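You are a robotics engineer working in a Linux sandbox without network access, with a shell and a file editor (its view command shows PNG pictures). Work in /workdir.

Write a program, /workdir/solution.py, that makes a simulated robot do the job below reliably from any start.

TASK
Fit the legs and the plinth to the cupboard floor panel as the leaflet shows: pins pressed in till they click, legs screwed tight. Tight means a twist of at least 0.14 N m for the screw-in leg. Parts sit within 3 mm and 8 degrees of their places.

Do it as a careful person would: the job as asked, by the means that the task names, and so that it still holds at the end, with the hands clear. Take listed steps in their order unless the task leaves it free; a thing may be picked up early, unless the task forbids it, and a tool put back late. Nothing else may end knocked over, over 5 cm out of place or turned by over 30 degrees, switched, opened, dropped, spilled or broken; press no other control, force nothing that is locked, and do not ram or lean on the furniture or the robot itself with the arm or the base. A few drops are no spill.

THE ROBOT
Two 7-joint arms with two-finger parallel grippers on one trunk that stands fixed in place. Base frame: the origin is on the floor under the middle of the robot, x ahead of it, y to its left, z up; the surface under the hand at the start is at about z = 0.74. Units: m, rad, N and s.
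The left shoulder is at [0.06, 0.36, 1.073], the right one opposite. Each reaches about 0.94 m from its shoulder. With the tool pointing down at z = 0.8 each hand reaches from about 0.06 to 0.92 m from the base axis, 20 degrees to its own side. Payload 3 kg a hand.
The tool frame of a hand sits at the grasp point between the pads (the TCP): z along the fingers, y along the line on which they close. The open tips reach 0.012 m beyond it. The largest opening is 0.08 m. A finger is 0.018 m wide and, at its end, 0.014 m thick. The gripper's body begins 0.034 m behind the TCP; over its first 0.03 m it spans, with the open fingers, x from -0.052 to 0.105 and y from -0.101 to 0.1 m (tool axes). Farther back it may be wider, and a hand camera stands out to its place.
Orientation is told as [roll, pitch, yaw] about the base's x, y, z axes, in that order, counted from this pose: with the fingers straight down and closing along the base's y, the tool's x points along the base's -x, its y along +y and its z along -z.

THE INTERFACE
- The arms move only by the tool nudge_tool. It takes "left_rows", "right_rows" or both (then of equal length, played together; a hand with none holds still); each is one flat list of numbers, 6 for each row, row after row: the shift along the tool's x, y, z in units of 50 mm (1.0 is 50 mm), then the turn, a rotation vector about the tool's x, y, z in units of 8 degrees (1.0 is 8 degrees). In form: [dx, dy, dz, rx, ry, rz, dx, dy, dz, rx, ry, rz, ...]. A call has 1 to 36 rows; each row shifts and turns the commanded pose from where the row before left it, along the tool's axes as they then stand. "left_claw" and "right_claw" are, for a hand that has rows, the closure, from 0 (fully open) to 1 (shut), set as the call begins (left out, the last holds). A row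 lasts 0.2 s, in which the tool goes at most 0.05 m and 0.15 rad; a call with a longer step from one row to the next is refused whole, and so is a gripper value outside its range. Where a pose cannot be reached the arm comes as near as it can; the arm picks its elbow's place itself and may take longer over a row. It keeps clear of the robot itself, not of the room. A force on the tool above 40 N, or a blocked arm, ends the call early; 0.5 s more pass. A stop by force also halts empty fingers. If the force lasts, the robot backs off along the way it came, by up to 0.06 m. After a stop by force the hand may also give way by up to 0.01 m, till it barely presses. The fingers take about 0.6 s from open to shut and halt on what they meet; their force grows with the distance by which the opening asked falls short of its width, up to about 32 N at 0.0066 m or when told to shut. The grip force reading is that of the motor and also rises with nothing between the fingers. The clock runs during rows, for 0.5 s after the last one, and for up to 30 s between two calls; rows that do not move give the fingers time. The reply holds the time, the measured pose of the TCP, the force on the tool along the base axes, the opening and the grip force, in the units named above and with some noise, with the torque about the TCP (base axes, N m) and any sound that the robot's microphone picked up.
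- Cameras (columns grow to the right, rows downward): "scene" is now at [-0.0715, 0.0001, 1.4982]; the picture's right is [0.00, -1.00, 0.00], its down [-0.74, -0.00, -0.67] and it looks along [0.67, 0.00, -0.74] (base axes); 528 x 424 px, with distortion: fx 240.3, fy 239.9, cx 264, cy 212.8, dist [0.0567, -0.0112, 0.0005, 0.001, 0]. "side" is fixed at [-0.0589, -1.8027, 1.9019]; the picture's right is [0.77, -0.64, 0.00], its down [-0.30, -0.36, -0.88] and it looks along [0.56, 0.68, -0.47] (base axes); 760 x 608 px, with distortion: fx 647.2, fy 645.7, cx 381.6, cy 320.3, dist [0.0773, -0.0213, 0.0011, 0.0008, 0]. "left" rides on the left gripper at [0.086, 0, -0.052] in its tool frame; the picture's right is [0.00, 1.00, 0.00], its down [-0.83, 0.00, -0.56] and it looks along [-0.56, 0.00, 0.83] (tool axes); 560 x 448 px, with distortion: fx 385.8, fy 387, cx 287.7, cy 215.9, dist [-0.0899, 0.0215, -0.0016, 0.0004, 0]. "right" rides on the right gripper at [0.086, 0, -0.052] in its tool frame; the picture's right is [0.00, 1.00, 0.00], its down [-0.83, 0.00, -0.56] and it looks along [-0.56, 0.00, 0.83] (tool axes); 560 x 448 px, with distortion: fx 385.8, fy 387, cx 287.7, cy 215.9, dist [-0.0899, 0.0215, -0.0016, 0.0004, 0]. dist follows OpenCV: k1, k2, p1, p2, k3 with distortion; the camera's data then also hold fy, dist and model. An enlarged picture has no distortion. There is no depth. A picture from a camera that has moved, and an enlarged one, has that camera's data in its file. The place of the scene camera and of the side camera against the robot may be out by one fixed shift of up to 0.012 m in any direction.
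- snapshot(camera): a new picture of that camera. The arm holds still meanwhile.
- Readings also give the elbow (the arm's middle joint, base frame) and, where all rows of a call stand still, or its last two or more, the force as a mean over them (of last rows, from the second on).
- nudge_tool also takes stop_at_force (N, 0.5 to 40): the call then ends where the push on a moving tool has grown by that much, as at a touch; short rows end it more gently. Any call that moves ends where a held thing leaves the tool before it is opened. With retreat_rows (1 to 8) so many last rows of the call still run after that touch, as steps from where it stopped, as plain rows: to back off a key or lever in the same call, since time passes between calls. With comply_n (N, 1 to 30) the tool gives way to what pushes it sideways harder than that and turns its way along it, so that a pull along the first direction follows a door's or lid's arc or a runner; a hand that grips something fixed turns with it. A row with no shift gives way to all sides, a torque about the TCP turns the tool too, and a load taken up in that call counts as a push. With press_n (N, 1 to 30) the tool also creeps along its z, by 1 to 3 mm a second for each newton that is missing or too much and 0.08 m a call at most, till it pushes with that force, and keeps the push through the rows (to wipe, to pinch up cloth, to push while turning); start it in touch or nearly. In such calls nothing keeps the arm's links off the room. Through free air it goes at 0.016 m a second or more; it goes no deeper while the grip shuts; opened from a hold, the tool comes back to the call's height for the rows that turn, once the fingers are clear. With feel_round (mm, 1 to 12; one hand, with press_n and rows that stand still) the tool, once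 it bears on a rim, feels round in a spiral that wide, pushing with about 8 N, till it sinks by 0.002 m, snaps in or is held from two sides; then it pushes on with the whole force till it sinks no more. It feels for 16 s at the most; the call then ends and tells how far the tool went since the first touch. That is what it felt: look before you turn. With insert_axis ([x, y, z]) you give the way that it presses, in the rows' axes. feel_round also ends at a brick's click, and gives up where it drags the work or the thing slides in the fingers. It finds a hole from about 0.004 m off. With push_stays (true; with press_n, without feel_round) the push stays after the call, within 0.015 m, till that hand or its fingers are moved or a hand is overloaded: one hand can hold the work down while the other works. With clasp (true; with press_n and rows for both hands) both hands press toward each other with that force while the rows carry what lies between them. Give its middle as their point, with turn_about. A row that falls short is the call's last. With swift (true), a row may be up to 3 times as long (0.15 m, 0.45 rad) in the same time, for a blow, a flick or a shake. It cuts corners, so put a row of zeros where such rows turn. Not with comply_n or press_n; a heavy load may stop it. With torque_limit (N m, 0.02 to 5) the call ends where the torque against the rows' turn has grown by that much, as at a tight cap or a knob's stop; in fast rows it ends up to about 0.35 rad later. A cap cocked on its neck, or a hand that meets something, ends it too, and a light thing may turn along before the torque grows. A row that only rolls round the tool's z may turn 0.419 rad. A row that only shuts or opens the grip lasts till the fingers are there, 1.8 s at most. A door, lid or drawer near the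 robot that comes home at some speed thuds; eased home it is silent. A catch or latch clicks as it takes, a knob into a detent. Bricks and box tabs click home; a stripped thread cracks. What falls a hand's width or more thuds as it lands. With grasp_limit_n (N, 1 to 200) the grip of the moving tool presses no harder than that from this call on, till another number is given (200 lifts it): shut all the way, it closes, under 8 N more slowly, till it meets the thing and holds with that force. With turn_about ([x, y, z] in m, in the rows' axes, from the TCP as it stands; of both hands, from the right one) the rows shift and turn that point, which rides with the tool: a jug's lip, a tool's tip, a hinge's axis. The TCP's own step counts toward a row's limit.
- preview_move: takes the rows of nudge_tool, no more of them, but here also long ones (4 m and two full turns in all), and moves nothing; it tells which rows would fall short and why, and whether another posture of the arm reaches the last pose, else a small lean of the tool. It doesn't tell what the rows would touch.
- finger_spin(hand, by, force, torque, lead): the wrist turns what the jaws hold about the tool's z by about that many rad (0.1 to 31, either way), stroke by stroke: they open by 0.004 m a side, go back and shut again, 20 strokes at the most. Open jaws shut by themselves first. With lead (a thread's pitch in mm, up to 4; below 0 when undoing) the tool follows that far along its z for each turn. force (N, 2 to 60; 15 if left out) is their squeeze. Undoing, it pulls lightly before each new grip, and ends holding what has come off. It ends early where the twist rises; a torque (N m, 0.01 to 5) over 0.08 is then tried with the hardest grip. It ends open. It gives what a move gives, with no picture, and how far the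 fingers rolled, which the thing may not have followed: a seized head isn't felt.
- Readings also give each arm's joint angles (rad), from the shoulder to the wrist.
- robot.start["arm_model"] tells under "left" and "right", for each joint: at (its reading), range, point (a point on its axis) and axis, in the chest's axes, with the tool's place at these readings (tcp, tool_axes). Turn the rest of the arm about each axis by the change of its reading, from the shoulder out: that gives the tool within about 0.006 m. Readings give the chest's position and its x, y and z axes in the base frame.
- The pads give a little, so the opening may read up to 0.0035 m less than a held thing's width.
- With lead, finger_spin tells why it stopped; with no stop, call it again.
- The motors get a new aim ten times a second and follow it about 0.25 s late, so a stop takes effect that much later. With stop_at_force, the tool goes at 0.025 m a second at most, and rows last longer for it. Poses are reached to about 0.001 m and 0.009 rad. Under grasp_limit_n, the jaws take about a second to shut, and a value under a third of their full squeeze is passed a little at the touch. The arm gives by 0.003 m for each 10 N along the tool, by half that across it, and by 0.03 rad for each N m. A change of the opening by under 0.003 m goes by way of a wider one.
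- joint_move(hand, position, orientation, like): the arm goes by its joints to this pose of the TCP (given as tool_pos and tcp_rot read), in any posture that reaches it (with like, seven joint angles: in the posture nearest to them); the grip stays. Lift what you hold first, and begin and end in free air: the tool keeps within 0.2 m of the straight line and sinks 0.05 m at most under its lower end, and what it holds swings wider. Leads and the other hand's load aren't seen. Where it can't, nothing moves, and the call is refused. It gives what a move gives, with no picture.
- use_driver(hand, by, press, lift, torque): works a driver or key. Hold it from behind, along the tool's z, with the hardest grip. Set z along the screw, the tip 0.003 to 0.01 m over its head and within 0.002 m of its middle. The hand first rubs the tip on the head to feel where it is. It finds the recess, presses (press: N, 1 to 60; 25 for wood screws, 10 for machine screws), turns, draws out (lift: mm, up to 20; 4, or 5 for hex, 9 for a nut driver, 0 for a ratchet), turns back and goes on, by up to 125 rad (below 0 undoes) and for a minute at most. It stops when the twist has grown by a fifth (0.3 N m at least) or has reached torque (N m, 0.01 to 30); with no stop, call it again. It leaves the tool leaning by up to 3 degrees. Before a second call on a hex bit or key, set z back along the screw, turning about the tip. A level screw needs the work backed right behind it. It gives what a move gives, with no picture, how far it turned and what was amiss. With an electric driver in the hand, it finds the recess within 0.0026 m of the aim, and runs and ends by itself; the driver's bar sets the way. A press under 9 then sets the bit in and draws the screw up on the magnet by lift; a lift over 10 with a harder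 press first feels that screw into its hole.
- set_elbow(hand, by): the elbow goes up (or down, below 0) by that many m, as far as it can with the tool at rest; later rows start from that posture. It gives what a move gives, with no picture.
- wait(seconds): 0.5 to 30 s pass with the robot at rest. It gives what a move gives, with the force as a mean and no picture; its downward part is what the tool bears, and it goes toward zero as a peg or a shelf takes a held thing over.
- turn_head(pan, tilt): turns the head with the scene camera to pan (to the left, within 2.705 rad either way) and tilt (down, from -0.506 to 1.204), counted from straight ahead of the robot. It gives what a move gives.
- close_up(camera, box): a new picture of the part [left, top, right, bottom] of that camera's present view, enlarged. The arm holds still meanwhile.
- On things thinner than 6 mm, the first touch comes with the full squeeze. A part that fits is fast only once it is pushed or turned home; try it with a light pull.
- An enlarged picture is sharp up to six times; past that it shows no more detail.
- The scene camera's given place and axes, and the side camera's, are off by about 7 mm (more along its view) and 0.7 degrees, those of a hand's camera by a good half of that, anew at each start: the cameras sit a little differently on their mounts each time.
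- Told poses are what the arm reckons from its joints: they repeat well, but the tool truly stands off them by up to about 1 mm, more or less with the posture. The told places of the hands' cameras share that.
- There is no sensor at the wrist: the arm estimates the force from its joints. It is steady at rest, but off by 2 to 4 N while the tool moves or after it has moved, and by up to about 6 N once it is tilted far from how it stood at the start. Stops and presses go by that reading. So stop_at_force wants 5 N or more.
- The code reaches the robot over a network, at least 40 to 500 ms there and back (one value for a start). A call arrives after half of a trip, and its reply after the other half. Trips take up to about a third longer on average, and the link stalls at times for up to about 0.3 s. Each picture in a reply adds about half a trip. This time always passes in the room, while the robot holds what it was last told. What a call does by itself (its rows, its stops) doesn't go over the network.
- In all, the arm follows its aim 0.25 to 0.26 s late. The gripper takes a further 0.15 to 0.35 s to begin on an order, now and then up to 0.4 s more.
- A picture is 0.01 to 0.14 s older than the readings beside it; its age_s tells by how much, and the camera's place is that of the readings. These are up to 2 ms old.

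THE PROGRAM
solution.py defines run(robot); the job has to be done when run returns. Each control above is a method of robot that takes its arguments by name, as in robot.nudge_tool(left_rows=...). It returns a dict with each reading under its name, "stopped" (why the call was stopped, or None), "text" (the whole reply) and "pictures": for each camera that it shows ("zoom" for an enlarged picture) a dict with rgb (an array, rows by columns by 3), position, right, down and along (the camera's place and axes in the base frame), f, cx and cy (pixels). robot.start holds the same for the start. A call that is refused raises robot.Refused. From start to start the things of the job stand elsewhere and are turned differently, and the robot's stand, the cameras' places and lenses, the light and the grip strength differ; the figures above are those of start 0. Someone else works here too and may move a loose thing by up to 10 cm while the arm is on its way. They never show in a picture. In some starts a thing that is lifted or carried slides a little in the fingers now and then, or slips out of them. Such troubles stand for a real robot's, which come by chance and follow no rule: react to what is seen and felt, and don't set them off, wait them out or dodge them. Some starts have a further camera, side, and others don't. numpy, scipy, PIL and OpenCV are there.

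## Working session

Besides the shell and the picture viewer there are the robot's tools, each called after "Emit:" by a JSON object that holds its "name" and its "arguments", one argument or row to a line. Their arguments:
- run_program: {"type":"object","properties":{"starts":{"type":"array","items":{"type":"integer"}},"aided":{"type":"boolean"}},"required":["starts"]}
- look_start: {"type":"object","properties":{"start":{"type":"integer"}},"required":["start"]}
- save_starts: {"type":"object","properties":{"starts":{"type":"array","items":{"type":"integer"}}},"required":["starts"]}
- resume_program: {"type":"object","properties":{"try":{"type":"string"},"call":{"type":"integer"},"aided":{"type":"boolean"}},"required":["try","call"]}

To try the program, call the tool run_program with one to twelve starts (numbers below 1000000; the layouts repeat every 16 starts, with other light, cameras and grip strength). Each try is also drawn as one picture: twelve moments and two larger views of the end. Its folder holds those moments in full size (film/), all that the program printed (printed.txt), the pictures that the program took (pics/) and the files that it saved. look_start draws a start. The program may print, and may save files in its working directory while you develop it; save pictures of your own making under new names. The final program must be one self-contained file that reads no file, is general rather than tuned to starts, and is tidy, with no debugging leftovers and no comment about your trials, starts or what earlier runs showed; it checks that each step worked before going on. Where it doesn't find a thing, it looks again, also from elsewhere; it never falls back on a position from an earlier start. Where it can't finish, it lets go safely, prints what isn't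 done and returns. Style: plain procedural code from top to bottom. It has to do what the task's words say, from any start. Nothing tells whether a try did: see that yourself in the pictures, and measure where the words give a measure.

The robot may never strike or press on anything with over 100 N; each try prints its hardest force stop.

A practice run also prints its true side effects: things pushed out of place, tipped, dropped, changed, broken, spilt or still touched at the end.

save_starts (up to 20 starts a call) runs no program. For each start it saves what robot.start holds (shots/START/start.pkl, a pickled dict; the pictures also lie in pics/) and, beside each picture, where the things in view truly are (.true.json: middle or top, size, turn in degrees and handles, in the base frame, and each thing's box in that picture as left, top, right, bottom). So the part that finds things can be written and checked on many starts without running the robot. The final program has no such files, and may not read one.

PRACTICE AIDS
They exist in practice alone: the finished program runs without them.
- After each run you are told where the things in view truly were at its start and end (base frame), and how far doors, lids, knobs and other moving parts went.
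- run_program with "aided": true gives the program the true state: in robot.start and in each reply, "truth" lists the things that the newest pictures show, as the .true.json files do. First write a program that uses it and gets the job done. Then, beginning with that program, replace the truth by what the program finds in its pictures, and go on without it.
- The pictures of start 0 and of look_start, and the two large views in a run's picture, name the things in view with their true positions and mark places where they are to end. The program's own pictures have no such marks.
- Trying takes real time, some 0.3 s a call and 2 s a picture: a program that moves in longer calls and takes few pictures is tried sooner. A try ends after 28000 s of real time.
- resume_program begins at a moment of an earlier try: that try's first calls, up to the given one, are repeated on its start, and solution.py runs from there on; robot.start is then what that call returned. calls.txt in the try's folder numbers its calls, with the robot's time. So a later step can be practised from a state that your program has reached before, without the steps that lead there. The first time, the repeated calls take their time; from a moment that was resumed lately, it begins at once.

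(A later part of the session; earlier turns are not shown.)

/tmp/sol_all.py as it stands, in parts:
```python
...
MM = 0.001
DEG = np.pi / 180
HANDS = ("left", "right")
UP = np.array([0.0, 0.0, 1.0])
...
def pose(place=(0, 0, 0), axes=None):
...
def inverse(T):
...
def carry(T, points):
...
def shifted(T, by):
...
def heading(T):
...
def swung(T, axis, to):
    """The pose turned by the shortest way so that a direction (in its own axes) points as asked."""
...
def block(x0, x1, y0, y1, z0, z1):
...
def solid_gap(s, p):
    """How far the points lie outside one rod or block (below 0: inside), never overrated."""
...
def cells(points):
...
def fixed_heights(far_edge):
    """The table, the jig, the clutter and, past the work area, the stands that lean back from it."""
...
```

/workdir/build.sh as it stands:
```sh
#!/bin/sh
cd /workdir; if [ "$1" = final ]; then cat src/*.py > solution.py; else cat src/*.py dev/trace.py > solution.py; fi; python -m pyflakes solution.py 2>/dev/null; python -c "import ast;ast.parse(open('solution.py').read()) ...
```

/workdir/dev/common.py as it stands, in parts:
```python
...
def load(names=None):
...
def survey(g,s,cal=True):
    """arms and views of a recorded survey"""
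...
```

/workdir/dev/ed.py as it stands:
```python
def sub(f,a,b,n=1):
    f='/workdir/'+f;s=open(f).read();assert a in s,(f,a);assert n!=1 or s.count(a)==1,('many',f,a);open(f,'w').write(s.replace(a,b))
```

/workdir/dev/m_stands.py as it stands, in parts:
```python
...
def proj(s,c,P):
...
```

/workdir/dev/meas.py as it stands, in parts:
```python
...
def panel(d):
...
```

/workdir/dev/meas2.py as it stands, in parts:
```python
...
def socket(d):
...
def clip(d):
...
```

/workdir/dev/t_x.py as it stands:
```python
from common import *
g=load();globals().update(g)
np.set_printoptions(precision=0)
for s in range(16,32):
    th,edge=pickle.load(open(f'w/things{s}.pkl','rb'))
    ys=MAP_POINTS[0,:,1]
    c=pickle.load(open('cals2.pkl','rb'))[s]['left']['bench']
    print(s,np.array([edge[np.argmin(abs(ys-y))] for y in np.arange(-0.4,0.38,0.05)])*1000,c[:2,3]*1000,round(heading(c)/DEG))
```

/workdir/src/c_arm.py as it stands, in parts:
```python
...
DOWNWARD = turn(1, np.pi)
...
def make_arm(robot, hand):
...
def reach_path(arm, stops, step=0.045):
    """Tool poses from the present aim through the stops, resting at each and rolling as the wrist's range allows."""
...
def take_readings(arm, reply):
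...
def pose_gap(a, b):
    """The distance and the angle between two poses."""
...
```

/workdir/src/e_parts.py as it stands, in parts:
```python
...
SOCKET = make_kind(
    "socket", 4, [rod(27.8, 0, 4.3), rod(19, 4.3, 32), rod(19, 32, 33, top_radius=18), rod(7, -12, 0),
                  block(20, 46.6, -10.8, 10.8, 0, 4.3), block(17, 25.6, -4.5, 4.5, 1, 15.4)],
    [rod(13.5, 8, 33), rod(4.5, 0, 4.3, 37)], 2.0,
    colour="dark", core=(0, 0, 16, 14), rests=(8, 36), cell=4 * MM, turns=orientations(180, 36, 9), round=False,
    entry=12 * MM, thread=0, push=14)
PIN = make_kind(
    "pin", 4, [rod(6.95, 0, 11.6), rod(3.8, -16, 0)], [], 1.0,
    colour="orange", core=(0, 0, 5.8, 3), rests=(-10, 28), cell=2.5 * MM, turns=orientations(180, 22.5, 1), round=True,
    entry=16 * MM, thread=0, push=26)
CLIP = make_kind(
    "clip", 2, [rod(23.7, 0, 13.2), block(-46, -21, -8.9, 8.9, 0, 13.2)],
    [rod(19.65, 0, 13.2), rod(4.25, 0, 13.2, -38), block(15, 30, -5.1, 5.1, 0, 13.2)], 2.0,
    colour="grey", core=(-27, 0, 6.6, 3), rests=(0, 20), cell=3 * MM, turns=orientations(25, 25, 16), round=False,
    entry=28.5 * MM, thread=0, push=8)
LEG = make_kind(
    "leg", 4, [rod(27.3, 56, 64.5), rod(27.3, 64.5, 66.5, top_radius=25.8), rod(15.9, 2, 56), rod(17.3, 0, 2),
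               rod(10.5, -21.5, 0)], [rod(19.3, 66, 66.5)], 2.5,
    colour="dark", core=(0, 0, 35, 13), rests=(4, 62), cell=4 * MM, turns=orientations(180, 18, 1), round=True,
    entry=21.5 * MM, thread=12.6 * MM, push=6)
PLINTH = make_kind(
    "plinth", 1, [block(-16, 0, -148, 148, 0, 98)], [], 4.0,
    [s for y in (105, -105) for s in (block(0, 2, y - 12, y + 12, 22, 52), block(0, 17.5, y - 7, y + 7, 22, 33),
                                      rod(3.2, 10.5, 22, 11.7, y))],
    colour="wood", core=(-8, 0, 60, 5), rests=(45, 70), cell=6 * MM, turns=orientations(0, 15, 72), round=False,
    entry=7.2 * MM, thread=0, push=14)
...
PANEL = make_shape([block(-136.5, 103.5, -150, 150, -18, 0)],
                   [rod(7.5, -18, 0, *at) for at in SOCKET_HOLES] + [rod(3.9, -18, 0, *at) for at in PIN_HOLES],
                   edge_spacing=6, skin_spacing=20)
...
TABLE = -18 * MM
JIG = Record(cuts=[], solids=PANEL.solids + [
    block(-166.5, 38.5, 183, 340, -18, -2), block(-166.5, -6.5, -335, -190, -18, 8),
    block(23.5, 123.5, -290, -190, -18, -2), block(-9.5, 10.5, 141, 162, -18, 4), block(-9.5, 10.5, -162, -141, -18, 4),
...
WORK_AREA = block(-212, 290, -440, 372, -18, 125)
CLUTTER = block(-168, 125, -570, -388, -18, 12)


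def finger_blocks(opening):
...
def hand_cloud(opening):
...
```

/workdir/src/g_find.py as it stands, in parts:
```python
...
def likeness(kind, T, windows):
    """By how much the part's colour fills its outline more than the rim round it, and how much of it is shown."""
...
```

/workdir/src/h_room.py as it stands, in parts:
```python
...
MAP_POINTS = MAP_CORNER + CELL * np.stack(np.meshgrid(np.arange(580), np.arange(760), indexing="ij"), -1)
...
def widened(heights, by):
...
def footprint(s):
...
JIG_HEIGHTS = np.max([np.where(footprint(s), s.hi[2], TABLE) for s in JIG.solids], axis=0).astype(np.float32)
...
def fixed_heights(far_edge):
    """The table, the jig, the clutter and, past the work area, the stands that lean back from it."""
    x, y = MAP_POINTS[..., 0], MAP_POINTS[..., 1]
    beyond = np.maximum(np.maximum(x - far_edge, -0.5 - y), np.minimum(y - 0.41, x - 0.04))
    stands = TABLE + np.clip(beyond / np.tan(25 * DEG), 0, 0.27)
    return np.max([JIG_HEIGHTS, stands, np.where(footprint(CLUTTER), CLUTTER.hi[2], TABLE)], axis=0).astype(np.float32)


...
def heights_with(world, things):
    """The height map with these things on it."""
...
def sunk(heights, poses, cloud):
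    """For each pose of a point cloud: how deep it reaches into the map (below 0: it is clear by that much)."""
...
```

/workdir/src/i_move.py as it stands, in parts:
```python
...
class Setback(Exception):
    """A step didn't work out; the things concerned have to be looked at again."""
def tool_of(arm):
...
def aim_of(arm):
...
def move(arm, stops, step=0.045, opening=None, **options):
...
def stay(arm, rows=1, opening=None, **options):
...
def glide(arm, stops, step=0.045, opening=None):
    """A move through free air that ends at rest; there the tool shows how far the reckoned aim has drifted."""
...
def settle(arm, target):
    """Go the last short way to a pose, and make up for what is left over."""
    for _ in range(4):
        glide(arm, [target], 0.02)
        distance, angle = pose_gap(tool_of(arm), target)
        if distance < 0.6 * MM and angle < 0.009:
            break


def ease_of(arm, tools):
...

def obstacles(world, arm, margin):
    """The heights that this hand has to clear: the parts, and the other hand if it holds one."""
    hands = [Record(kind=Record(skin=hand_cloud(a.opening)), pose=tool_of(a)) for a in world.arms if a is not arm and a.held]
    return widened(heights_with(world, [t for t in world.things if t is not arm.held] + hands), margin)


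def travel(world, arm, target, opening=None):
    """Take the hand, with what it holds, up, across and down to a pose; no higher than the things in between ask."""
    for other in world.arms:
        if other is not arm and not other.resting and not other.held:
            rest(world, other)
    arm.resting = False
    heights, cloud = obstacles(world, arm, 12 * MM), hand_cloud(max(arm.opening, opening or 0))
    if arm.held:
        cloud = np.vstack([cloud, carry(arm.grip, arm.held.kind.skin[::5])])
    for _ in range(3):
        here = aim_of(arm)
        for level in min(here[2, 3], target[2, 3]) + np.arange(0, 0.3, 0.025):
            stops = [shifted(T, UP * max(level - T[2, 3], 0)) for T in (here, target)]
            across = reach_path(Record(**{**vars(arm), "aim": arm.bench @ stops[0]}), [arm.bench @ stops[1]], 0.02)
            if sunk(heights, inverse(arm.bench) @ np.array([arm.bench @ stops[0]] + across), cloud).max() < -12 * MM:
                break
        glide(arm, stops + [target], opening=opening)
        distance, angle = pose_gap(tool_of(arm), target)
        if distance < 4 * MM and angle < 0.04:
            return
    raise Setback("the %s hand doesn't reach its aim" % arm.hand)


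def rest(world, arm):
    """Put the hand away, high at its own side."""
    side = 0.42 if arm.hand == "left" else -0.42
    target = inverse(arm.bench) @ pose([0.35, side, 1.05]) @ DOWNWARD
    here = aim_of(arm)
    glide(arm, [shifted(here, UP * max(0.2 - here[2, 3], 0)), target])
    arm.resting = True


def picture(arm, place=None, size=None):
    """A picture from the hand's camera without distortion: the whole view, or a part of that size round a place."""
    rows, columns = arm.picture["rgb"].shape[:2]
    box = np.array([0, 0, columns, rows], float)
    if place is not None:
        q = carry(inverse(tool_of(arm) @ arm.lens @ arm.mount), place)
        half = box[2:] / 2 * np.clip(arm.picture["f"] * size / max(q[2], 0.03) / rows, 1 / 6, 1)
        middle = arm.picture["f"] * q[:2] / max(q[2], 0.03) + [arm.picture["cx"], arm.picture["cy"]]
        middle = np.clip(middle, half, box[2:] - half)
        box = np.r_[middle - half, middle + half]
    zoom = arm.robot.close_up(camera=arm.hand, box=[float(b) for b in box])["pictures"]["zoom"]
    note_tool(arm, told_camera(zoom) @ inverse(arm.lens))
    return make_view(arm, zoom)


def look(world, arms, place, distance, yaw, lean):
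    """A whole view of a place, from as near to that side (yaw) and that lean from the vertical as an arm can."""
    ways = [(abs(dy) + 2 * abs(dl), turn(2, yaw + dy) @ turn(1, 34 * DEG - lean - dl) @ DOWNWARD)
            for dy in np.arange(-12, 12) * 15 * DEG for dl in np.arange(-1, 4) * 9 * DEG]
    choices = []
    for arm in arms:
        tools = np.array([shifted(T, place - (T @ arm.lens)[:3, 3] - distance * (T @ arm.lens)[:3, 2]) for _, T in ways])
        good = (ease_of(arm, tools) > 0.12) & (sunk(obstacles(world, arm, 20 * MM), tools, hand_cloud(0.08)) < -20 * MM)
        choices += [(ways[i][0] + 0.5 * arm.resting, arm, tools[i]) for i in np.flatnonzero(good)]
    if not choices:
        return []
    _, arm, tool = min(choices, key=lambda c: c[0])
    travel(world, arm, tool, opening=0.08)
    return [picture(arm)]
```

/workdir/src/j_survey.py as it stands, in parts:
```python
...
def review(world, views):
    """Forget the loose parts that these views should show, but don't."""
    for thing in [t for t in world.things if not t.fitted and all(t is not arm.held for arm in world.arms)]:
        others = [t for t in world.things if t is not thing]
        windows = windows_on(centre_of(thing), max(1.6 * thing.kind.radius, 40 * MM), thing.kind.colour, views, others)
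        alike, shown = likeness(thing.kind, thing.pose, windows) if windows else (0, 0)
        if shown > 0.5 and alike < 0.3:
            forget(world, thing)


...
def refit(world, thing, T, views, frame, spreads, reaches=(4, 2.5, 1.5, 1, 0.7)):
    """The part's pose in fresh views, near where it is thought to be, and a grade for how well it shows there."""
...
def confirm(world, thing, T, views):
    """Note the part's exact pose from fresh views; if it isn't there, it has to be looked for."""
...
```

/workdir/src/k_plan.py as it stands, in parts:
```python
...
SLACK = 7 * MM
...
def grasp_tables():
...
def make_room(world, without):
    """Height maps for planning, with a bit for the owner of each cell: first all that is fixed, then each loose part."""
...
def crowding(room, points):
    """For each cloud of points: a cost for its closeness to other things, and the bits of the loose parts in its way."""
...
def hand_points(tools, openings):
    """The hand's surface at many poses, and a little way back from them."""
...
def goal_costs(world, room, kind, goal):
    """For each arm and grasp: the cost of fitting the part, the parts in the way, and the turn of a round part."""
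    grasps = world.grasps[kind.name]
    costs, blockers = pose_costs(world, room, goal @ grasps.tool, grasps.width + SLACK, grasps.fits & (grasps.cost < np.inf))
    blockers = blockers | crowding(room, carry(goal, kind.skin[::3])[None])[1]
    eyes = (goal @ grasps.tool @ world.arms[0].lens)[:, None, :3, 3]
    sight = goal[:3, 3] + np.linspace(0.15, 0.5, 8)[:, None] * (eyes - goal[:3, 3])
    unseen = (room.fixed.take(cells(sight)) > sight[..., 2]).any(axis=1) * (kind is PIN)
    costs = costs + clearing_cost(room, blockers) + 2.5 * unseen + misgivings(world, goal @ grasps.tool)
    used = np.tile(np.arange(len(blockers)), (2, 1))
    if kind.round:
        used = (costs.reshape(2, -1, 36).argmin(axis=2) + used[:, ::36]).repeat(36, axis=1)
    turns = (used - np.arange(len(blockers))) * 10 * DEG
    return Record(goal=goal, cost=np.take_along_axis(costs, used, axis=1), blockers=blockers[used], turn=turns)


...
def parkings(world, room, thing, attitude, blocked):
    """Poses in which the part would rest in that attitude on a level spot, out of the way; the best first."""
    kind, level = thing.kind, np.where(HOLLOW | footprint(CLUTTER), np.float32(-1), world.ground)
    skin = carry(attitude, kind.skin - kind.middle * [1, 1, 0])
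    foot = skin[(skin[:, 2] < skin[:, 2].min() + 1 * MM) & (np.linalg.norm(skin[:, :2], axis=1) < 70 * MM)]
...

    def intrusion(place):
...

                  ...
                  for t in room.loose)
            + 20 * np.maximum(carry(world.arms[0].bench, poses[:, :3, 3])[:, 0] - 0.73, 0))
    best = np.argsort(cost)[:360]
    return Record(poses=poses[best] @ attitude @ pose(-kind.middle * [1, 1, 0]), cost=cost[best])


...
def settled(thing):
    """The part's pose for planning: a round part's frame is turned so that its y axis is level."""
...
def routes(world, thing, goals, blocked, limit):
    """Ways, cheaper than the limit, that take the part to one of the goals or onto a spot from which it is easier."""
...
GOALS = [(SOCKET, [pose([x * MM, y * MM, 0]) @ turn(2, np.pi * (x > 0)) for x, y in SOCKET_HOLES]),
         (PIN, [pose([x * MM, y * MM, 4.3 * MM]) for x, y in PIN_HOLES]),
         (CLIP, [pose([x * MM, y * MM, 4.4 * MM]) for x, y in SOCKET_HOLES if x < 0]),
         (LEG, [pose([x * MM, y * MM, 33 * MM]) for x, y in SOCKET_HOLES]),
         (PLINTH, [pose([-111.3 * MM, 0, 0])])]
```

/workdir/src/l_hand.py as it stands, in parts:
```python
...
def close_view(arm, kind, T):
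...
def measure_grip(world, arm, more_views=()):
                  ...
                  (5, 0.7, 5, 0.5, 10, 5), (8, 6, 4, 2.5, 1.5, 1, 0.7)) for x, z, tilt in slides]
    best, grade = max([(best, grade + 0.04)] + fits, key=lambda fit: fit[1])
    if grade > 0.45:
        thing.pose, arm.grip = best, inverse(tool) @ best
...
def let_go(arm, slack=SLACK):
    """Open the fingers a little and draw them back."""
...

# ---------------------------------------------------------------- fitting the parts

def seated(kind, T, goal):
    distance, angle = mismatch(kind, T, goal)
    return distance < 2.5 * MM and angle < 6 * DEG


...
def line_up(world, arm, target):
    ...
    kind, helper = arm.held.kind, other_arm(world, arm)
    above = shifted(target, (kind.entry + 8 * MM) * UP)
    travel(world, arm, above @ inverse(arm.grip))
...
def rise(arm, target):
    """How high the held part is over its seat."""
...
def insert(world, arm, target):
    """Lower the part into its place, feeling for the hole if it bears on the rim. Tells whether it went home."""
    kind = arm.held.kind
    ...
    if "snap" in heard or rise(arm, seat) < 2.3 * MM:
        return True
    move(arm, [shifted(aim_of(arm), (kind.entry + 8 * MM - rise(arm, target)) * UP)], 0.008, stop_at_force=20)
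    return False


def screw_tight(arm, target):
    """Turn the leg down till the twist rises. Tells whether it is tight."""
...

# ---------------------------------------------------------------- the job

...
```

View /workdir/v/o.png

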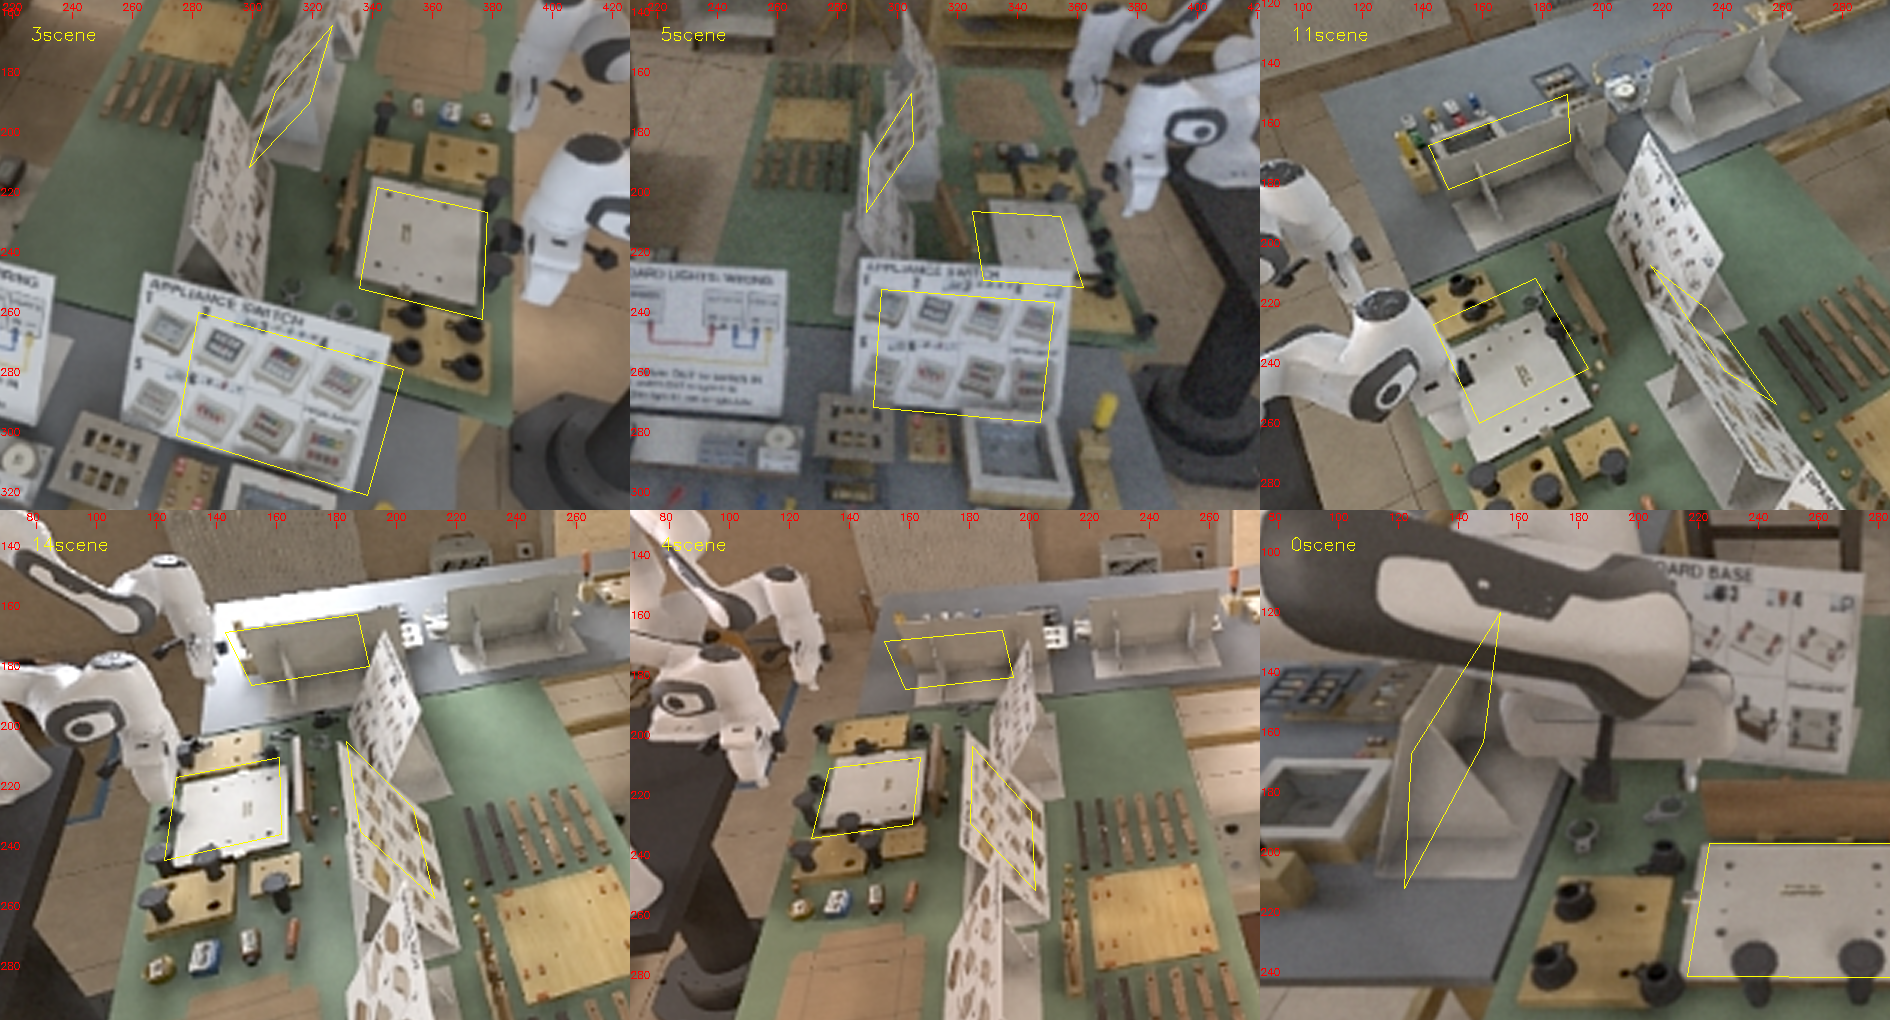

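```bash
cd /workdir/dev; cat > /tmp/v.py <<'EOF'
from m_stands import *
from scipy.optimize import least_squares
items={3:(200,150,60),5:(200,150,60),11:(200,100,60),14:(200,0,60),4:(200,0,60)}
shift={3:(-2,-11),5:(15,-11),11:(3,37),14:(6,5),4:(0,4)}
def tile(s,P):
    u=proj(s,'scene',[items[s]])[0]; o=np.array([int(u[0]-105),int(u[1]-85)])
    return (proj(s,'scene',[P])[0]-o+.5)*3+shift[s]
obs={'C top far':{3:(143,272),5:(229,258),11:(346,101),14:(398,95),4:(415,105)},'C top near':{3:(391,336),5:(441,272),11:(170,167),14:(240,117),4:(268,110)},
'C bot near':{3:(355,478),5:(425,418)},'C bot far':{3:(120,415),5:(222,403)},
'B top left':{14:(340,228),4:(335,220),3:(283,92),11:(384,295)},'B top right':{14:(357,335),4:(342,330),3:(338,5)},
'A top left':{3:(247,175),11:(386,131),14:(384,122),4:(398,132)},'A top right':{3:(219,82),11:(464,260),14:(418,208),4:(408,208)},
'A bot left':{3:(265,295),11:(345,228),14:(350,215),4:(360,212)}}
for n,o in obs.items():
    r=least_squares(lambda P:np.concatenate([tile(s,P)-u for s,u in o.items()]),[200,0,100],diff_step=1e-3); print(n,r.x.round(),abs(r.fun).max().round())
EOF
PYTHONPATH=. python /tmp/v.py
```

```text
Traceback (most recent call last):
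  File "/tmp/v.py", line 1, in <module>
    from m_stands import *
  File "/workdir/dev/m_stands.py", line 1, in <module>
    import cv2,json,numpy as np,glob,pickle
ModuleNotFoundError: No module named 'cv2'
```

```bash
cd /workdir/dev; cp /tmp/v.py t_x.py; python t_x.py
```

```text
C top far [468. 458. 258.] 11.0
C top near [ 53. 461. 263.] 10.0
C bot near [ 37. 557. -43.] 7.0
C bot far [458. 594.  -8.] 6.0
B top left [ 292. -110.  231.] 22.0
B top right [ 280. -474.  221.] 7.0
A top left [410. 215. 305.] 33.0
A top right [ 460. -104.  233.] 10.0
A bot left [295. 272.  28.] 16.0
```

```bash
cd /workdir; cat > /tmp/e.py <<'EOF'
import sys; sys.path.insert(0,'/workdir/dev')
from ed import sub
sub('src/e_parts.py','''CLUTTER = block(-168, 125, -570, -388, -18, 12)
''','''CLUTTER = block(-168, 125, -570, -388, -18, 12)
OVERHANGS = [block(40, 480, 445, 600, -18, 272), block(272, 420, -490, -100, -18, 243)]
''')
sub('src/h_room.py','''    """The table, the jig, the clutter and, past the work area, the stands that lean back from it."""
    x, y = MAP_POINTS[..., 0], MAP_POINTS[..., 1]
    beyond = np.maximum(np.maximum(x - far_edge, -0.5 - y), np.minimum(y - 0.41, x - 0.04))
    stands = TABLE + np.clip(beyond / np.tan(25 * DEG), 0, 0.27)
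    return np.max([JIG_HEIGHTS, stands, np.where(footprint(CLUTTER), CLUTTER.hi[2], TABLE)], axis=0).astype(np.float32)
''','''    """The table, the jig, the clutter and the leaflets' stands: one leans back from the work area, two lean toward it."""
    x, y = MAP_POINTS[..., 0], MAP_POINTS[..., 1]
    beyond = np.max([x - far_edge, -0.5 - y, np.minimum(y - 0.41, x - 0.04), np.minimum(x - 0.235, -0.15 - y)], axis=0)
    slopes = TABLE + np.clip(beyond / np.tan(25 * DEG), 0, 0.29)
    blocks = [np.where(footprint(s), s.hi[2], TABLE) for s in OVERHANGS + [CLUTTER]]
    return np.max([JIG_HEIGHTS, slopes] + blocks, axis=0).astype(np.float32)
''')
s=open('/workdir/src/i_move.py').read()
i=s.index('def obstacles'); j=s.index('def picture')
s=s[:i]+'''def obstacles(world, arm, margin):
    """The heights that this hand has to clear: the parts, and the other hand if it holds one."""
    hands = [Record(kind=Record(skin=hand_cloud(a.opening)), pose=tool_of(a)) for a in world.arms if a is not arm and a.held]
    heights = heights_with(world, [t for t in world.things if t is not arm.held] + hands)
    return np.maximum(widened(np.where(world.ground > 20 * MM, np.float32(0), heights), margin), world.ground - margin)


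def way_across(arm, target, heights, cloud):
    """The lowest clear way to a place over the target: straight, or else turning the hand over the panel."""
    here = aim_of(arm)
    for level in min(here[2, 3], target[2, 3]) + np.arange(0, 0.32, 0.025):
        ends = [shifted(T, UP * max(level - T[2, 3], 0)) for T in (here, target)]
        inward = [pose(np.r_[np.clip(T[:2, 3], [-0.3, -0.3], [0.09, 0.24]), T[2, 3]], T[:3, :3]) for T in ends]
        for stops in (ends, [ends[0], *inward, ends[1]]):
            path = reach_path(Record(**{**vars(arm), "aim": arm.bench @ ends[0]}), arm.bench @ np.array(stops), 0.02)
            if sunk(heights, inverse(arm.bench) @ np.array(path), cloud).max() < -12 * MM:
                return stops
    return stops


def travel(world, arm, target, opening=None):
    """Take the hand, with what it holds, up, across and down to a pose; the other hand makes room if it is empty."""
    for other in world.arms:
        if other is not arm and not other.resting and not other.held:
            rest(world, other)
    arm.resting = False
    cross(world, arm, target, opening)


def cross(world, arm, target, opening=None):
    heights, cloud = obstacles(world, arm, 12 * MM), hand_cloud(max(arm.opening, opening or 0))
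    if arm.held:
        cloud = np.vstack([cloud, carry(arm.grip, arm.held.kind.skin[::5])])
    for _ in range(3):
        glide(arm, way_across(arm, target, heights, cloud) + [target], opening=opening)
        distance, angle = pose_gap(tool_of(arm), target)
        if distance < 4 * MM and angle < 0.04:
            return
    raise Setback("the %s hand doesn't reach its aim" % arm.hand)


def rest(world, arm):
    """Put the hand away, high at its own side."""
    cross(world, arm, inverse(arm.bench) @ pose([0.35, 0.42 if arm.hand == "left" else -0.42, 1.05]) @ DOWNWARD)
    arm.resting = True


'''+s[j:]
s=s.replace('''        good = (ease_of(arm, tools) > 0.12) & (sunk(obstacles(world, arm, 20 * MM), tools, hand_cloud(0.08)) < -20 * MM)
''','''        heights = widened(obstacles(world, arm, 12 * MM), 10 * MM)
        good = (ease_of(arm, tools) > 0.12) & (sunk(heights, tools, hand_cloud(0.08)) < -20 * MM)
''')
open('/workdir/src/i_move.py','w').write(s)
sub('src/j_survey.py','kind.colour, views, others)\n    alike, shown = likeness(kind','kind.colour, views[-1:], others)\n    alike, shown = likeness(kind')
sub('src/k_plan.py','''    blockers = blockers | crowding(room, carry(goal, kind.skin[::3])[None])[1]
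''','''    blockers = blockers | crowding(room, carry(goal, kind.skin[::3])[None])[1]
    if kind.thread:
        blockers[:] = np.bitwise_or.reduce(blockers)
''')
sub('src/l_hand.py','best, grade = max([(best, grade + 0.04)] + fits, key=lambda fit: fit[1])\n    if grade > 0.45:','best, grade = max([(best, grade + 0.07)] + fits, key=lambda fit: fit[1])\n    if grade > 0.45:')
sub('src/l_hand.py','above = shifted(target, (kind.entry + 8 * MM) * UP)','above = shifted(target, (kind.entry + min(0.8 * kind.radius, 40 * MM)) * UP)')
sub('src/l_hand.py','''    """Lower the part into its place, feeling for the hole if it bears on the rim. Tells whether it went home."""''',
'''    """Lower the part into its place, feeling for the hole if it bears on the rim. Gives "clicked", "in" or None."""''')
sub('src/l_hand.py','''        return True
    move(arm, [shifted(aim_of(arm), (kind.entry + 8 * MM - rise(arm, target)) * UP)], 0.008, stop_at_force=20)
    return False
''','''        return "clicked" if "snap" in heard else "in"
    move(arm, [shifted(aim_of(arm), (kind.entry + 8 * MM - rise(arm, target)) * UP)], 0.008, stop_at_force=20)
''')
s=open('/workdir/src/l_hand.py').read()
i=s.index('def screw_tight'); j=s.index('# ---------------------------------------------------------------- the job')
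s=s[:i]+'''def screw_tight(world, arm, target):
    """Turn the leg till the twist has risen and the leg is seen to sit down on its socket."""
    leg, arm.held = arm.held, None
    for _ in range(8):
        grasp = pose(carry(leg.pose, [0, 0, 62 * MM]), swung(tool_of(arm), UP, -UP)[:3, :3])
        distance, angle = pose_gap(grasp, tool_of(arm))
        if angle > 1.5 * DEG or distance > 1.5 * MM:
            stay(arm, opening=0.07)
            settle(arm, grasp)
        reply = take_readings(arm, arm.robot.finger_spin(hand=arm.hand, by=25, force=20, torque=TIGHT, lead=4))
        arm.aim, views = arm.tool, [close_view(arm, LEG, leg.pose)]
        fits = [refit(world, leg, shifted(target, z * MM * UP), views, target, (0.7, 0.7, 3, 0.5, 0.5, 5)) for z in (0, 4, 8, 12)]
        leg.pose, grade = max(fits, key=lambda fit: fit[1])
        if grade < 0.35:
            return False
        if "torque asked for" in reply["text"] and seated(LEG, leg.pose, target):
            return True
    return False


def fit(world, arm, route):
    """Put the held part into its place and see that it sits there."""
    thing, target, outcome = route.thing, route.target, None
    for _ in range(3):
        outcome = outcome or insert(world, arm, target)
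    if not outcome:
        world.failed.append(target @ inverse(arm.grip))
        raise Setback("a %s doesn't go into its place" % thing.kind.name)
    thing.goal = route.goal
    thing.fitted = screw_tight(world, arm, target) if thing.kind is LEG else outcome == "clicked"
    let_go(arm, 2 * SLACK if thing.kind is LEG else SLACK)
    if thing.fitted:
        thing.pose = target
        return
    views = [close_view(arm, thing.kind, target)]
    glide(arm, [shifted(aim_of(arm), 0.06 * UP)])
    thing.fitted = seated(thing.kind, confirm(world, thing, target, views + [picture(arm)]), route.goal)
    if thing.kind is LEG and thing.fitted:
        print("A leg sits on its socket, but wasn't felt to be tight.")
    if not thing.fitted:
        raise Setback("a %s doesn't sit right" % thing.kind.name)


'''+s[j:]
s=s.replace('''# ---------------------------------------------------------------- fitting the parts

''','''# ---------------------------------------------------------------- fitting the parts

TIGHT = 0.25


''')
open('/workdir/src/l_hand.py','w').write(s)
EOF
python /tmp/e.py; ./build.sh; cat dev/t_plan.py
```

```text
1928 solution.py
from common import *
g=load();globals().update(g)
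K={k.name:k for k in (SOCKET,PIN,CLIP,LEG,PLINTH)}
t0=time.time();GR=grasp_tables()
if '-g' in sys.argv: print('tables %.1f'%(time.time()-t0),{k:(len(v.cost),int((v.cost<9).sum())) for k,v in GR.items()},len(BODY_CLOUD),len(FINGER_CLOUD))
def tl(T): return '%d'%round(angle_between(T[:3,2],UP)/DEG)
for s in [int(a) for a in sys.argv[1:] if a[0]!='-']:
    d=pickle.load(open(glob.glob(f'/workdir/runs/01[12]_start{s}/survey.pkl')[0],'rb'))
    arms=[make_arm(Record(start=d['start']),h) for h in HANDS];c=pickle.load(open('cals2.pkl','rb'))[s]
    for a in arms: vars(a).update(c[a.hand])
    th,edge=pickle.load(open(f'w/things{s}.pkl','rb'))
    world=Record(arms=arms,ground=fixed_heights(edge),grasps=GR,failed=[],things=[Record(kind=K[n],pose=T,fitted=False,moves=0,doubts=0) for n,T,gr in th])
    t0=time.time();out=[]
    for kind,goals in GOALS:
        goals=list(goals);n=0
        while goals and n<12:
            n+=1;r=next_route(world,[t for t in world.things if t.kind is kind and not t.fitted],goals)
            if not r: out.append('STUCK %s'%kind.name);break
            t=r.thing;G=GR[t.kind.name];p=t.pose[:3,3]*1000
            lean=angle_between(-(r.start@G.approach[r.grasp])[:3,2],UP)/DEG;mis=angle_between(-G.tool[r.grasp][:3,2],UP)/DEG
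            if r.cost>2.5 or r.goal is None or '-v' in sys.argv:
                out.append('%s(%d,%d t%s)%s c%.1f lean%d mis%d w%d%s%s'%(t.kind.name,p[0],p[1],tl(t.pose),r.arm.hand[0].upper(),r.cost,lean,mis,G.width[r.grasp]*1000,' HAND' if r.meeting is not None else '',' PARK(%d,%d,%d t%s)'%(*(r.target[:3,3]*1000),tl(r.target)) if r.goal is None else ''))
            t.pose=r.target;t.moves+=1
            if r.goal is not None: t.fitted=True;goals=[x for x in goals if x is not r.goal]
    print(s,'%.0fs'%(time.time()-t0),'; '.join(out),flush=True)
```

```bash
cd /workdir; python - <<'EOF'
import sys; sys.path.insert(0,'/workdir/dev')
from ed import sub
sub('src/l_hand.py','''    for _ in range(8):
        grasp = pose(''','''    for _ in range(4):
        grasp = pose(''')
sub('src/l_hand.py','by=25, force','by=31, force')
sub('src/l_hand.py','''    thing.fitted = seated(thing.kind, confirm(world, thing, target, views + [picture(arm)]), route.goal)
    if thing.kind is LEG and thing.fitted:
        print("A leg sits on its socket, but wasn't felt to be tight.")
    if not thing.fitted:
        raise Setback("a %s doesn't sit right" % thing.kind.name)
''','''    T = confirm(world, thing, thing.pose if thing.kind is LEG else target, views + [picture(arm)])
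    if thing.kind is LEG:
        print("Not done: a leg is in its socket but didn't come tight")
    elif not seated(thing.kind, T, route.goal):
        raise Setback("a %s doesn't sit right" % thing.kind.name)
    thing.fitted = True
''')
EOF
cd dev; export OMP_NUM_THREADS=1 OPENBLAS_NUM_THREADS=1; (python t_plan.py 16 17 18 19 20 21 22 23 > /tmp/p1.txt 2>&1 &  python t_plan.py 24 25 26 27 28 29 30 31 > /tmp/p2.txt 2>&1; wait); cat /tmp/p1.txt /tmp/p2.txt | sed 's/ lean/ l/g; s/ mis/ m/g; s/socket/so/g; s/plinth/PL/g'
```

```text
16 28s pin(244,33 t2)L c3.0 l14 m14 w13; pin(-125,-360 t2)R c5.8 l15 m14 w13; PL(154,0 t0)L c6.1 l0 m0 w16 PARK(-59,259,-2 t0); pin(123,-138 t91)R c10.7 l0 m89 w13 PARK(140,-140,-10 t91); pin(140,-140 t91)R c5.8 l0 m90 w7 HAND
17 27s so(196,221 t0)L c10.2 l0 m0 w38 PARK(88,295,-5 t0); leg(40,-166 t1)R c3.8 l0 m0 w54 PARK(-159,0,3 t0); pin(65,-103 t25)R c5.2 l5 m29 w13 PARK(40,-40,16 t0); leg(169,-320 t1)R c3.4 l0 m0 w54 PARK(100,-340,3 t0); pin(195,-222 t1)R c2.9 l0 m0 w13; PL(154,0 t0)L c5.7 l19 m19 w16 PARK(-59,259,-2 t0); pin(204,17 t1)L c4.7 l29 m29 w13
18 21s pin(-178,-153 t1)L c4.9 l29 m29 w13; PL(154,0 t0)L c4.4 l0 m0 w16 PARK(-59,259,-2 t0)
19 25s pin(-125,-300 t1)R c2.5 l0 m0 w13; pin(-171,-80 t0)R c9.7 l59 m59 w13 PARK(-100,-220,24 t0); PL(154,0 t0)L c7.5 l29 m29 w16 PARK(-59,259,-2 t0); pin(203,-107 t2)R c5.5 l29 m29 w13; clip(111,241 t0)L c3.3 l14 m14 w47; clip(222,213 t0)L c3.5 l14 m14 w47
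20 22s pin(-189,-194 t1)R c3.8 l14 m14 w13; pin(-152,-365 t3)R c5.2 l28 m29 w13; PL(155,0 t0)R c4.6 l0 m0 w16 PARK(-59,259,-2 t0); pin(214,61 t1)R c3.3 l15 m14 w13; pin(102,-175 t90)R c7.4 l0 m90 w7 HAND
21 24s leg(-69,-167 t40)L c4.9 l40 m0 w54 PARK(-80,239,19 t0); pin(12,-191 t1)R c2.7 l0 m0 w13; pin(190,-205 t90)R c11.3 l0 m89 w13 PARK(80,-200,4 t90); pin(80,-200 t90)R c5.3 l0 m90 w7 HAND; PL(219,21 t0)L c3.9 l30 m29 w16
22 26s leg(-45,-169 t75)R c5.7 l14 m90 w31 HAND PARK(-100,239,19 t0); pin(152,-182 t1)L c4.9 l15 m14 w13; PL(154,0 t0)L c54.2 l0 m0 w16 PARK(-20,-20,0 t0); PL(-20,-20 t0)L c15.7 l0 m0 w16 PARK(180,140,-17 t0); pin(224,-84 t1)L c4.0 l15 m14 w13; PL(180,140 t0)L c12.3 l0 m0 w16 PARK(180,-60,-17 t0)
23 23s pin(224,-50 t4)R c2.7 l4 m0 w13; pin(-113,-361 t1)R c5.7 l29 m29 w13
24 22s pin(38,-159 t1)R c4.6 l15 m14 w13; clip(206,277 t1)L c3.2 l0 m0 w47 PARK(174,269,-17 t0)
25 28s leg(-150,-147 t0)L c4.6 l0 m0 w54 PARK(20,319,19 t0); leg(-76,-167 t75)R c6.9 l60 m14 w54 PARK(-59,-280,29 t0); pin(-196,-265 t2)R c3.0 l14 m14 w13; pin(166,-215 t1)R c5.5 l15 m14 w13; PL(154,0 t0)L c5.3 l0 m0 w16 PARK(-40,240,-2 t0)
26 31s so(-176,-30 t1)R c4.2 l29 m29 w38; pin(184,-216 t1)R c2.6 l0 m0 w13; pin(104,-345 t1)R c2.6 l0 m0 w13; leg(56,-169 t1)R c3.8 l0 m0 w54 PARK(-160,0,3 t0); pin(-22,-363 t2)R c3.6 l14 m14 w13; PL(154,0 t0)L c7.5 l29 m29 w16 PARK(-59,259,-2 t0); pin(255,-68 t1)R c8.4 l45 m44 w13 PARK(80,-220,13 t0); pin(80,-220 t0)R c3.6 l14 m14 w13; clip(113,287 t0)L c4.5 l0 m0 w17 PARK(88,280,-17 t0); leg(-130,-168 t1)R c4.1 l0 m0 w54 PARK(-140,-260,29 t0); clip(88,280 t0)L c2.7 l0 m0 w17
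27 20s clip(98,183 t0)L c2.8 l14 m14 w47
28 30s pin(159,-260 t1)R c3.3 l15 m14 w13; leg(-41,-218 t0)R c4.2 l0 m0 w54 PARK(80,-239,19 t0); leg(-131,-217 t0)L c4.8 l0 m0 w54 PARK(-100,239,19 t0); pin(-98,-175 t93)R c11.6 l2 m89 w7 PARK(-160,-140,-10 t93); pin(-160,-140 t93)R c5.9 l2 m90 w7 HAND; STUCK clip; PL(154,0 t0)L c3.2 l21 m19 w16
29 26s pin(-188,-155 t0)R c4.3 l29 m29 w13; PL(154,0 t0)R c4.6 l0 m0 w16 PARK(-40,240,-2 t0); pin(121,-5 t91)R c10.9 l1 m90 w13 PARK(80,-40,7 t91); pin(80,-40 t91)R c5.5 l1 m90 w7 HAND; clip(258,90 t0)L c8.4 l29 m29 w47 PARK(150,185,-17 t0); leg(-54,-171 t1)R c4.1 l0 m0 w54 PARK(160,-199,3 t0)
30 22s pin(-150,-90 t2)L c3.0 l0 m0 w13; leg(-41,-218 t0)R c3.8 l0 m0 w54 PARK(140,-220,3 t0); pin(-70,-163 t2)R c5.3 l29 m29 w13; PL(154,0 t0)L c7.1 l0 m0 w16 PARK(-59,259,-2 t0); pin(209,-80 t1)R c3.5 l15 m14 w13; clip(105,301 t0)L c3.4 l15 m14 w47
31 26s so(-134,173 t3)R c2.9 l13 m14 w38; PL(154,0 t0)L c4.5 l0 m0 w16 PARK(-59,259,-2 t0); pin(121,-91 t90)R c21.8 l0 m89 w13 PARK(100,-240,4 t90); leg(20,-171 t1)R c4.1 l0 m0 w54 PARK(160,0,3 t0); pin(100,-240 t90)R c6.0 l0 m90 w7 HAND
```

```bash
cd /workdir/dev; cat > t_x.py <<'EOF'
from common import *
g=load();globals().update(g)
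K={k.name:k for k in (SOCKET,PIN,CLIP,LEG,PLINTH)};GR=grasp_tables();s=28
d=pickle.load(open(glob.glob(f'/workdir/runs/01[12]_start{s}/survey.pkl')[0],'rb'))
arms=[make_arm(Record(start=d['start']),h) for h in HANDS];c=pickle.load(open('cals2.pkl','rb'))[s]
for a in arms: vars(a).update(c[a.hand])
th,edge=pickle.load(open(f'w/things{s}.pkl','rb'))
world=Record(arms=arms,ground=fixed_heights(edge),grasps=GR,failed=[],things=[Record(kind=K[n],pose=T,fitted=False,moves=0) for n,T,gr in th if n in('clip','plinth')])
print(arms[0].bench[:3,3],[(t.kind.name,(t.pose[:3,3]*1000).round(),round(heading(t.pose)/DEG)) for t in world.things],edge[cells(np.array([0,.2,0]))%760])
t=max((t for t in world.things if t.kind is CLIP),key=lambda t:t.pose[0,3]);G=GR['clip'];st=settled(t)
room=make_room(world,t)
tools=st@G.approach;ok=G.cost<np.inf
ease=ease_of(arms[0],tools);cost,bl=crowding(room,hand_points(tools,G.opening))
lean=np.arccos(-tools[:,2,2])/DEG
for n in np.argsort(-ease*ok*(cost<np.inf))[:14]: print(n,'w%d lean%d az%d ease%.2f'%(G.width[n]*1000,lean[n],n%36*10,ease[n]),cost[n],bl[n],G.cost[n],(tools[n,:3,2]).round(2))
for n in np.argsort(-ease*ok)[:5]: print('any',n,'w%d lean%d az%d ease%.2f'%(G.width[n]*1000,lean[n],n%36*10,ease[n]),cost[n],bl[n],G.cost[n])
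print([(r.cost,r.goal is None,[b.kind.name for b in r.blockers]) for r in routes(world,t,GOALS[2][1],(),np.inf)])
EOF
OMP_NUM_THREADS=1 python t_x.py
```

```text
[0.6922 0.0307 0.759 ] [('plinth', array([155.,   0., -18.]), 0), ('clip', array([ 86., 227., -17.]), 177), ('clip', array([247., 197., -17.]), -28)] 0.318
740 w47 lean44 az200 ease0.07 1.0 1 3.55 [ 0.7  -0.1  -0.71]
741 w47 lean44 az210 ease0.04 1.0 1 3.55 [ 0.71  0.02 -0.71]
1506 w17 lean44 az300 ease-1.00 1.0 1 inf [-0.02  0.71 -0.71]
1498 w17 lean44 az220 ease0.32 1.0 3 inf [ 0.69  0.15 -0.71]
1499 w17 lean44 az230 ease0.28 1.0 1 inf [ 0.66  0.26 -0.71]
1500 w17 lean44 az240 ease0.20 1.0 1 inf [ 0.6   0.37 -0.71]
1501 w17 lean44 az250 ease0.04 1.0 1 inf [ 0.53  0.47 -0.71]
1502 w17 lean44 az260 ease-1.00 1.0 1 inf [ 0.44  0.56 -0.71]
1503 w17 lean44 az270 ease-1.00 1.0 1 inf [ 0.33  0.62 -0.71]
1488 w17 lean45 az120 ease-1.00 inf 0 inf [ 0.02 -0.71 -0.71]
1489 w17 lean45 az130 ease-1.00 inf 0 inf [ 0.15 -0.69 -0.71]
1481 w17 lean45 az50 ease-1.00 inf 0 inf [-0.66 -0.26 -0.71]
1507 w17 lean44 az310 ease-1.00 1.0 1 inf [-0.15  0.69 -0.71]
1508 w17 lean44 az320 ease-1.00 inf 1 inf [-0.26  0.66 -0.71]
any 828 w17 lean45 az0 ease0.31 inf 3 4.25
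any 792 w17 lean45 az0 ease0.29 inf 3 3.75
any 756 w17 lean45 az0 ease0.27 inf 3 3.25
any 936 w17 lean30 az0 ease0.24 inf 3 3.5
any 900 w17 lean30 az0 ease0.22 inf 3 3.0
[]
```

```bash
cd /workdir/dev; python - <<'EOF'
from ed import sub
sub('src/k_plan.py','''    best = np.argsort(cost)[:360]
''','''    order = np.argsort(cost)
    best = np.r_[order[:240], order[240:1800:7]]
''')
sub('src/k_plan.py','''            + 20 * np.maximum(carry(''','''            + 2 * (kind is not PLINTH) * (solid_gap(SOCKET_RACK, poses[:, :3, 3] * [1, 1, 0] - 10 * MM * UP) < 0)
            + 20 * np.maximum(carry(''')
sub('src/e_parts.py','''JIG = Record(cuts=[], solids=PANEL.solids + [
    block(-166.5, 38.5, 183, 340, -18, -2), block(''','''SOCKET_RACK = block(-166.5, 38.5, 183, 340, -18, -2)
JIG = Record(cuts=[], solids=PANEL.solids + [
    SOCKET_RACK, block(''')
EOF
export OMP_NUM_THREADS=1 OPENBLAS_NUM_THREADS=1; (python t_plan.py 28 25 21 > /tmp/p1.txt 2>&1 &  python t_plan.py 22 29 17 > /tmp/p2.txt 2>&1; wait); cat /tmp/p1.txt /tmp/p2.txt | sed 's/ lean/ l/g; s/ mis/ m/g; s/socket/so/g; s/plinth/PL/g'; cd ..; ./build.sh
```

```text
28 42s pin(159,-260 t1)R c3.3 l15 m14 w13; leg(-41,-218 t0)R c4.2 l0 m0 w54 PARK(80,-239,19 t0); leg(-131,-217 t0)R c6.0 l0 m0 w54 PARK(100,-339,3 t0); pin(-98,-175 t93)R c11.6 l2 m89 w7 PARK(-160,-140,-10 t93); pin(-160,-140 t93)R c5.9 l2 m90 w7 HAND; STUCK clip; leg(-131,-304 t1)R c3.1 l0 m0 w54 PARK(-100,-300,29 t0); leg(-100,-300 t0)R c7.0 l0 m0 w54 PARK(-99,-300,29 t0); leg(-99,-300 t0)R c11.0 l0 m0 w54 PARK(-99,-300,29 t0); leg(-99,-300 t0)R c15.0 l0 m0 w54 PARK(-99,-300,29 t0); leg(-99,-300 t0)R c19.0 l0 m0 w54 PARK(-99,-300,29 t0); leg(-99,-300 t0)R c23.0 l0 m0 w54 PARK(-99,-300,29 t0); leg(-99,-300 t0)R c27.0 l0 m0 w54 PARK(-99,-300,29 t0); leg(-99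,-300 t0)R c31.0 l0 m0 w54 PARK(-99,-300,29 t0); leg(-99,-300 t0)R c35.0 l0 m0 w54 PARK(-99,-300,29 t0); PL(154,0 t0)L c3.2 l21 m19 w16
25 33s leg(-150,-147 t0)R c5.2 l0 m0 w54 PARK(19,-339,3 t0); leg(-76,-167 t75)L c7.7 l15 m59 w54 PARK(60,319,3 t0); pin(-196,-265 t2)R c3.0 l14 m14 w13; pin(166,-215 t1)R c5.5 l15 m14 w13; PL(154,0 t0)L c5.4 l0 m0 w16 PARK(-40,240,-2 t0)
21 28s leg(-69,-167 t40)R c6.3 l40 m0 w54 PARK(-159,20,3 t0); pin(12,-191 t1)R c2.7 l0 m0 w13; pin(190,-205 t90)R c11.3 l0 m89 w13 PARK(80,-200,4 t90); pin(80,-200 t90)R c5.3 l0 m90 w7 HAND; PL(219,21 t0)L c3.9 l30 m29 w16
22 26s leg(-45,-169 t75)R c5.9 l14 m90 w31 HAND PARK(-120,-259,29 t0); pin(152,-182 t1)L c4.9 l15 m14 w13; PL(154,0 t0)L c6.4 l0 m0 w16 PARK(-40,240,-2 t0); pin(224,-84 t1)L c4.0 l15 m14 w13
29 28s pin(-188,-155 t0)R c4.3 l29 m29 w13; PL(154,0 t0)R c4.6 l0 m0 w16 PARK(-40,240,-2 t0); pin(121,-5 t91)R c10.9 l1 m90 w13 PARK(80,-40,7 t91); pin(80,-40 t91)R c5.5 l1 m90 w7 HAND; clip(258,90 t0)L c8.4 l29 m29 w47 PARK(150,185,-17 t0); leg(-54,-171 t1)R c4.1 l0 m0 w54 PARK(160,-199,3 t0)
17 32s so(196,221 t0)L c10.2 l0 m0 w38 PARK(88,295,-5 t0); leg(40,-166 t1)R c3.8 l0 m0 w54 PARK(-159,0,3 t0); pin(65,-103 t25)R c5.2 l5 m29 w13 PARK(40,-40,16 t0); leg(169,-320 t1)R c3.4 l0 m0 w54 PARK(100,-339,3 t0); pin(195,-222 t1)R c2.9 l0 m0 w13; PL(154,0 t0)L c5.7 l19 m19 w16 PARK(-59,259,-2 t0); pin(204,17 t1)L c4.7 l29 m29 w13
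1932 solution.py
```

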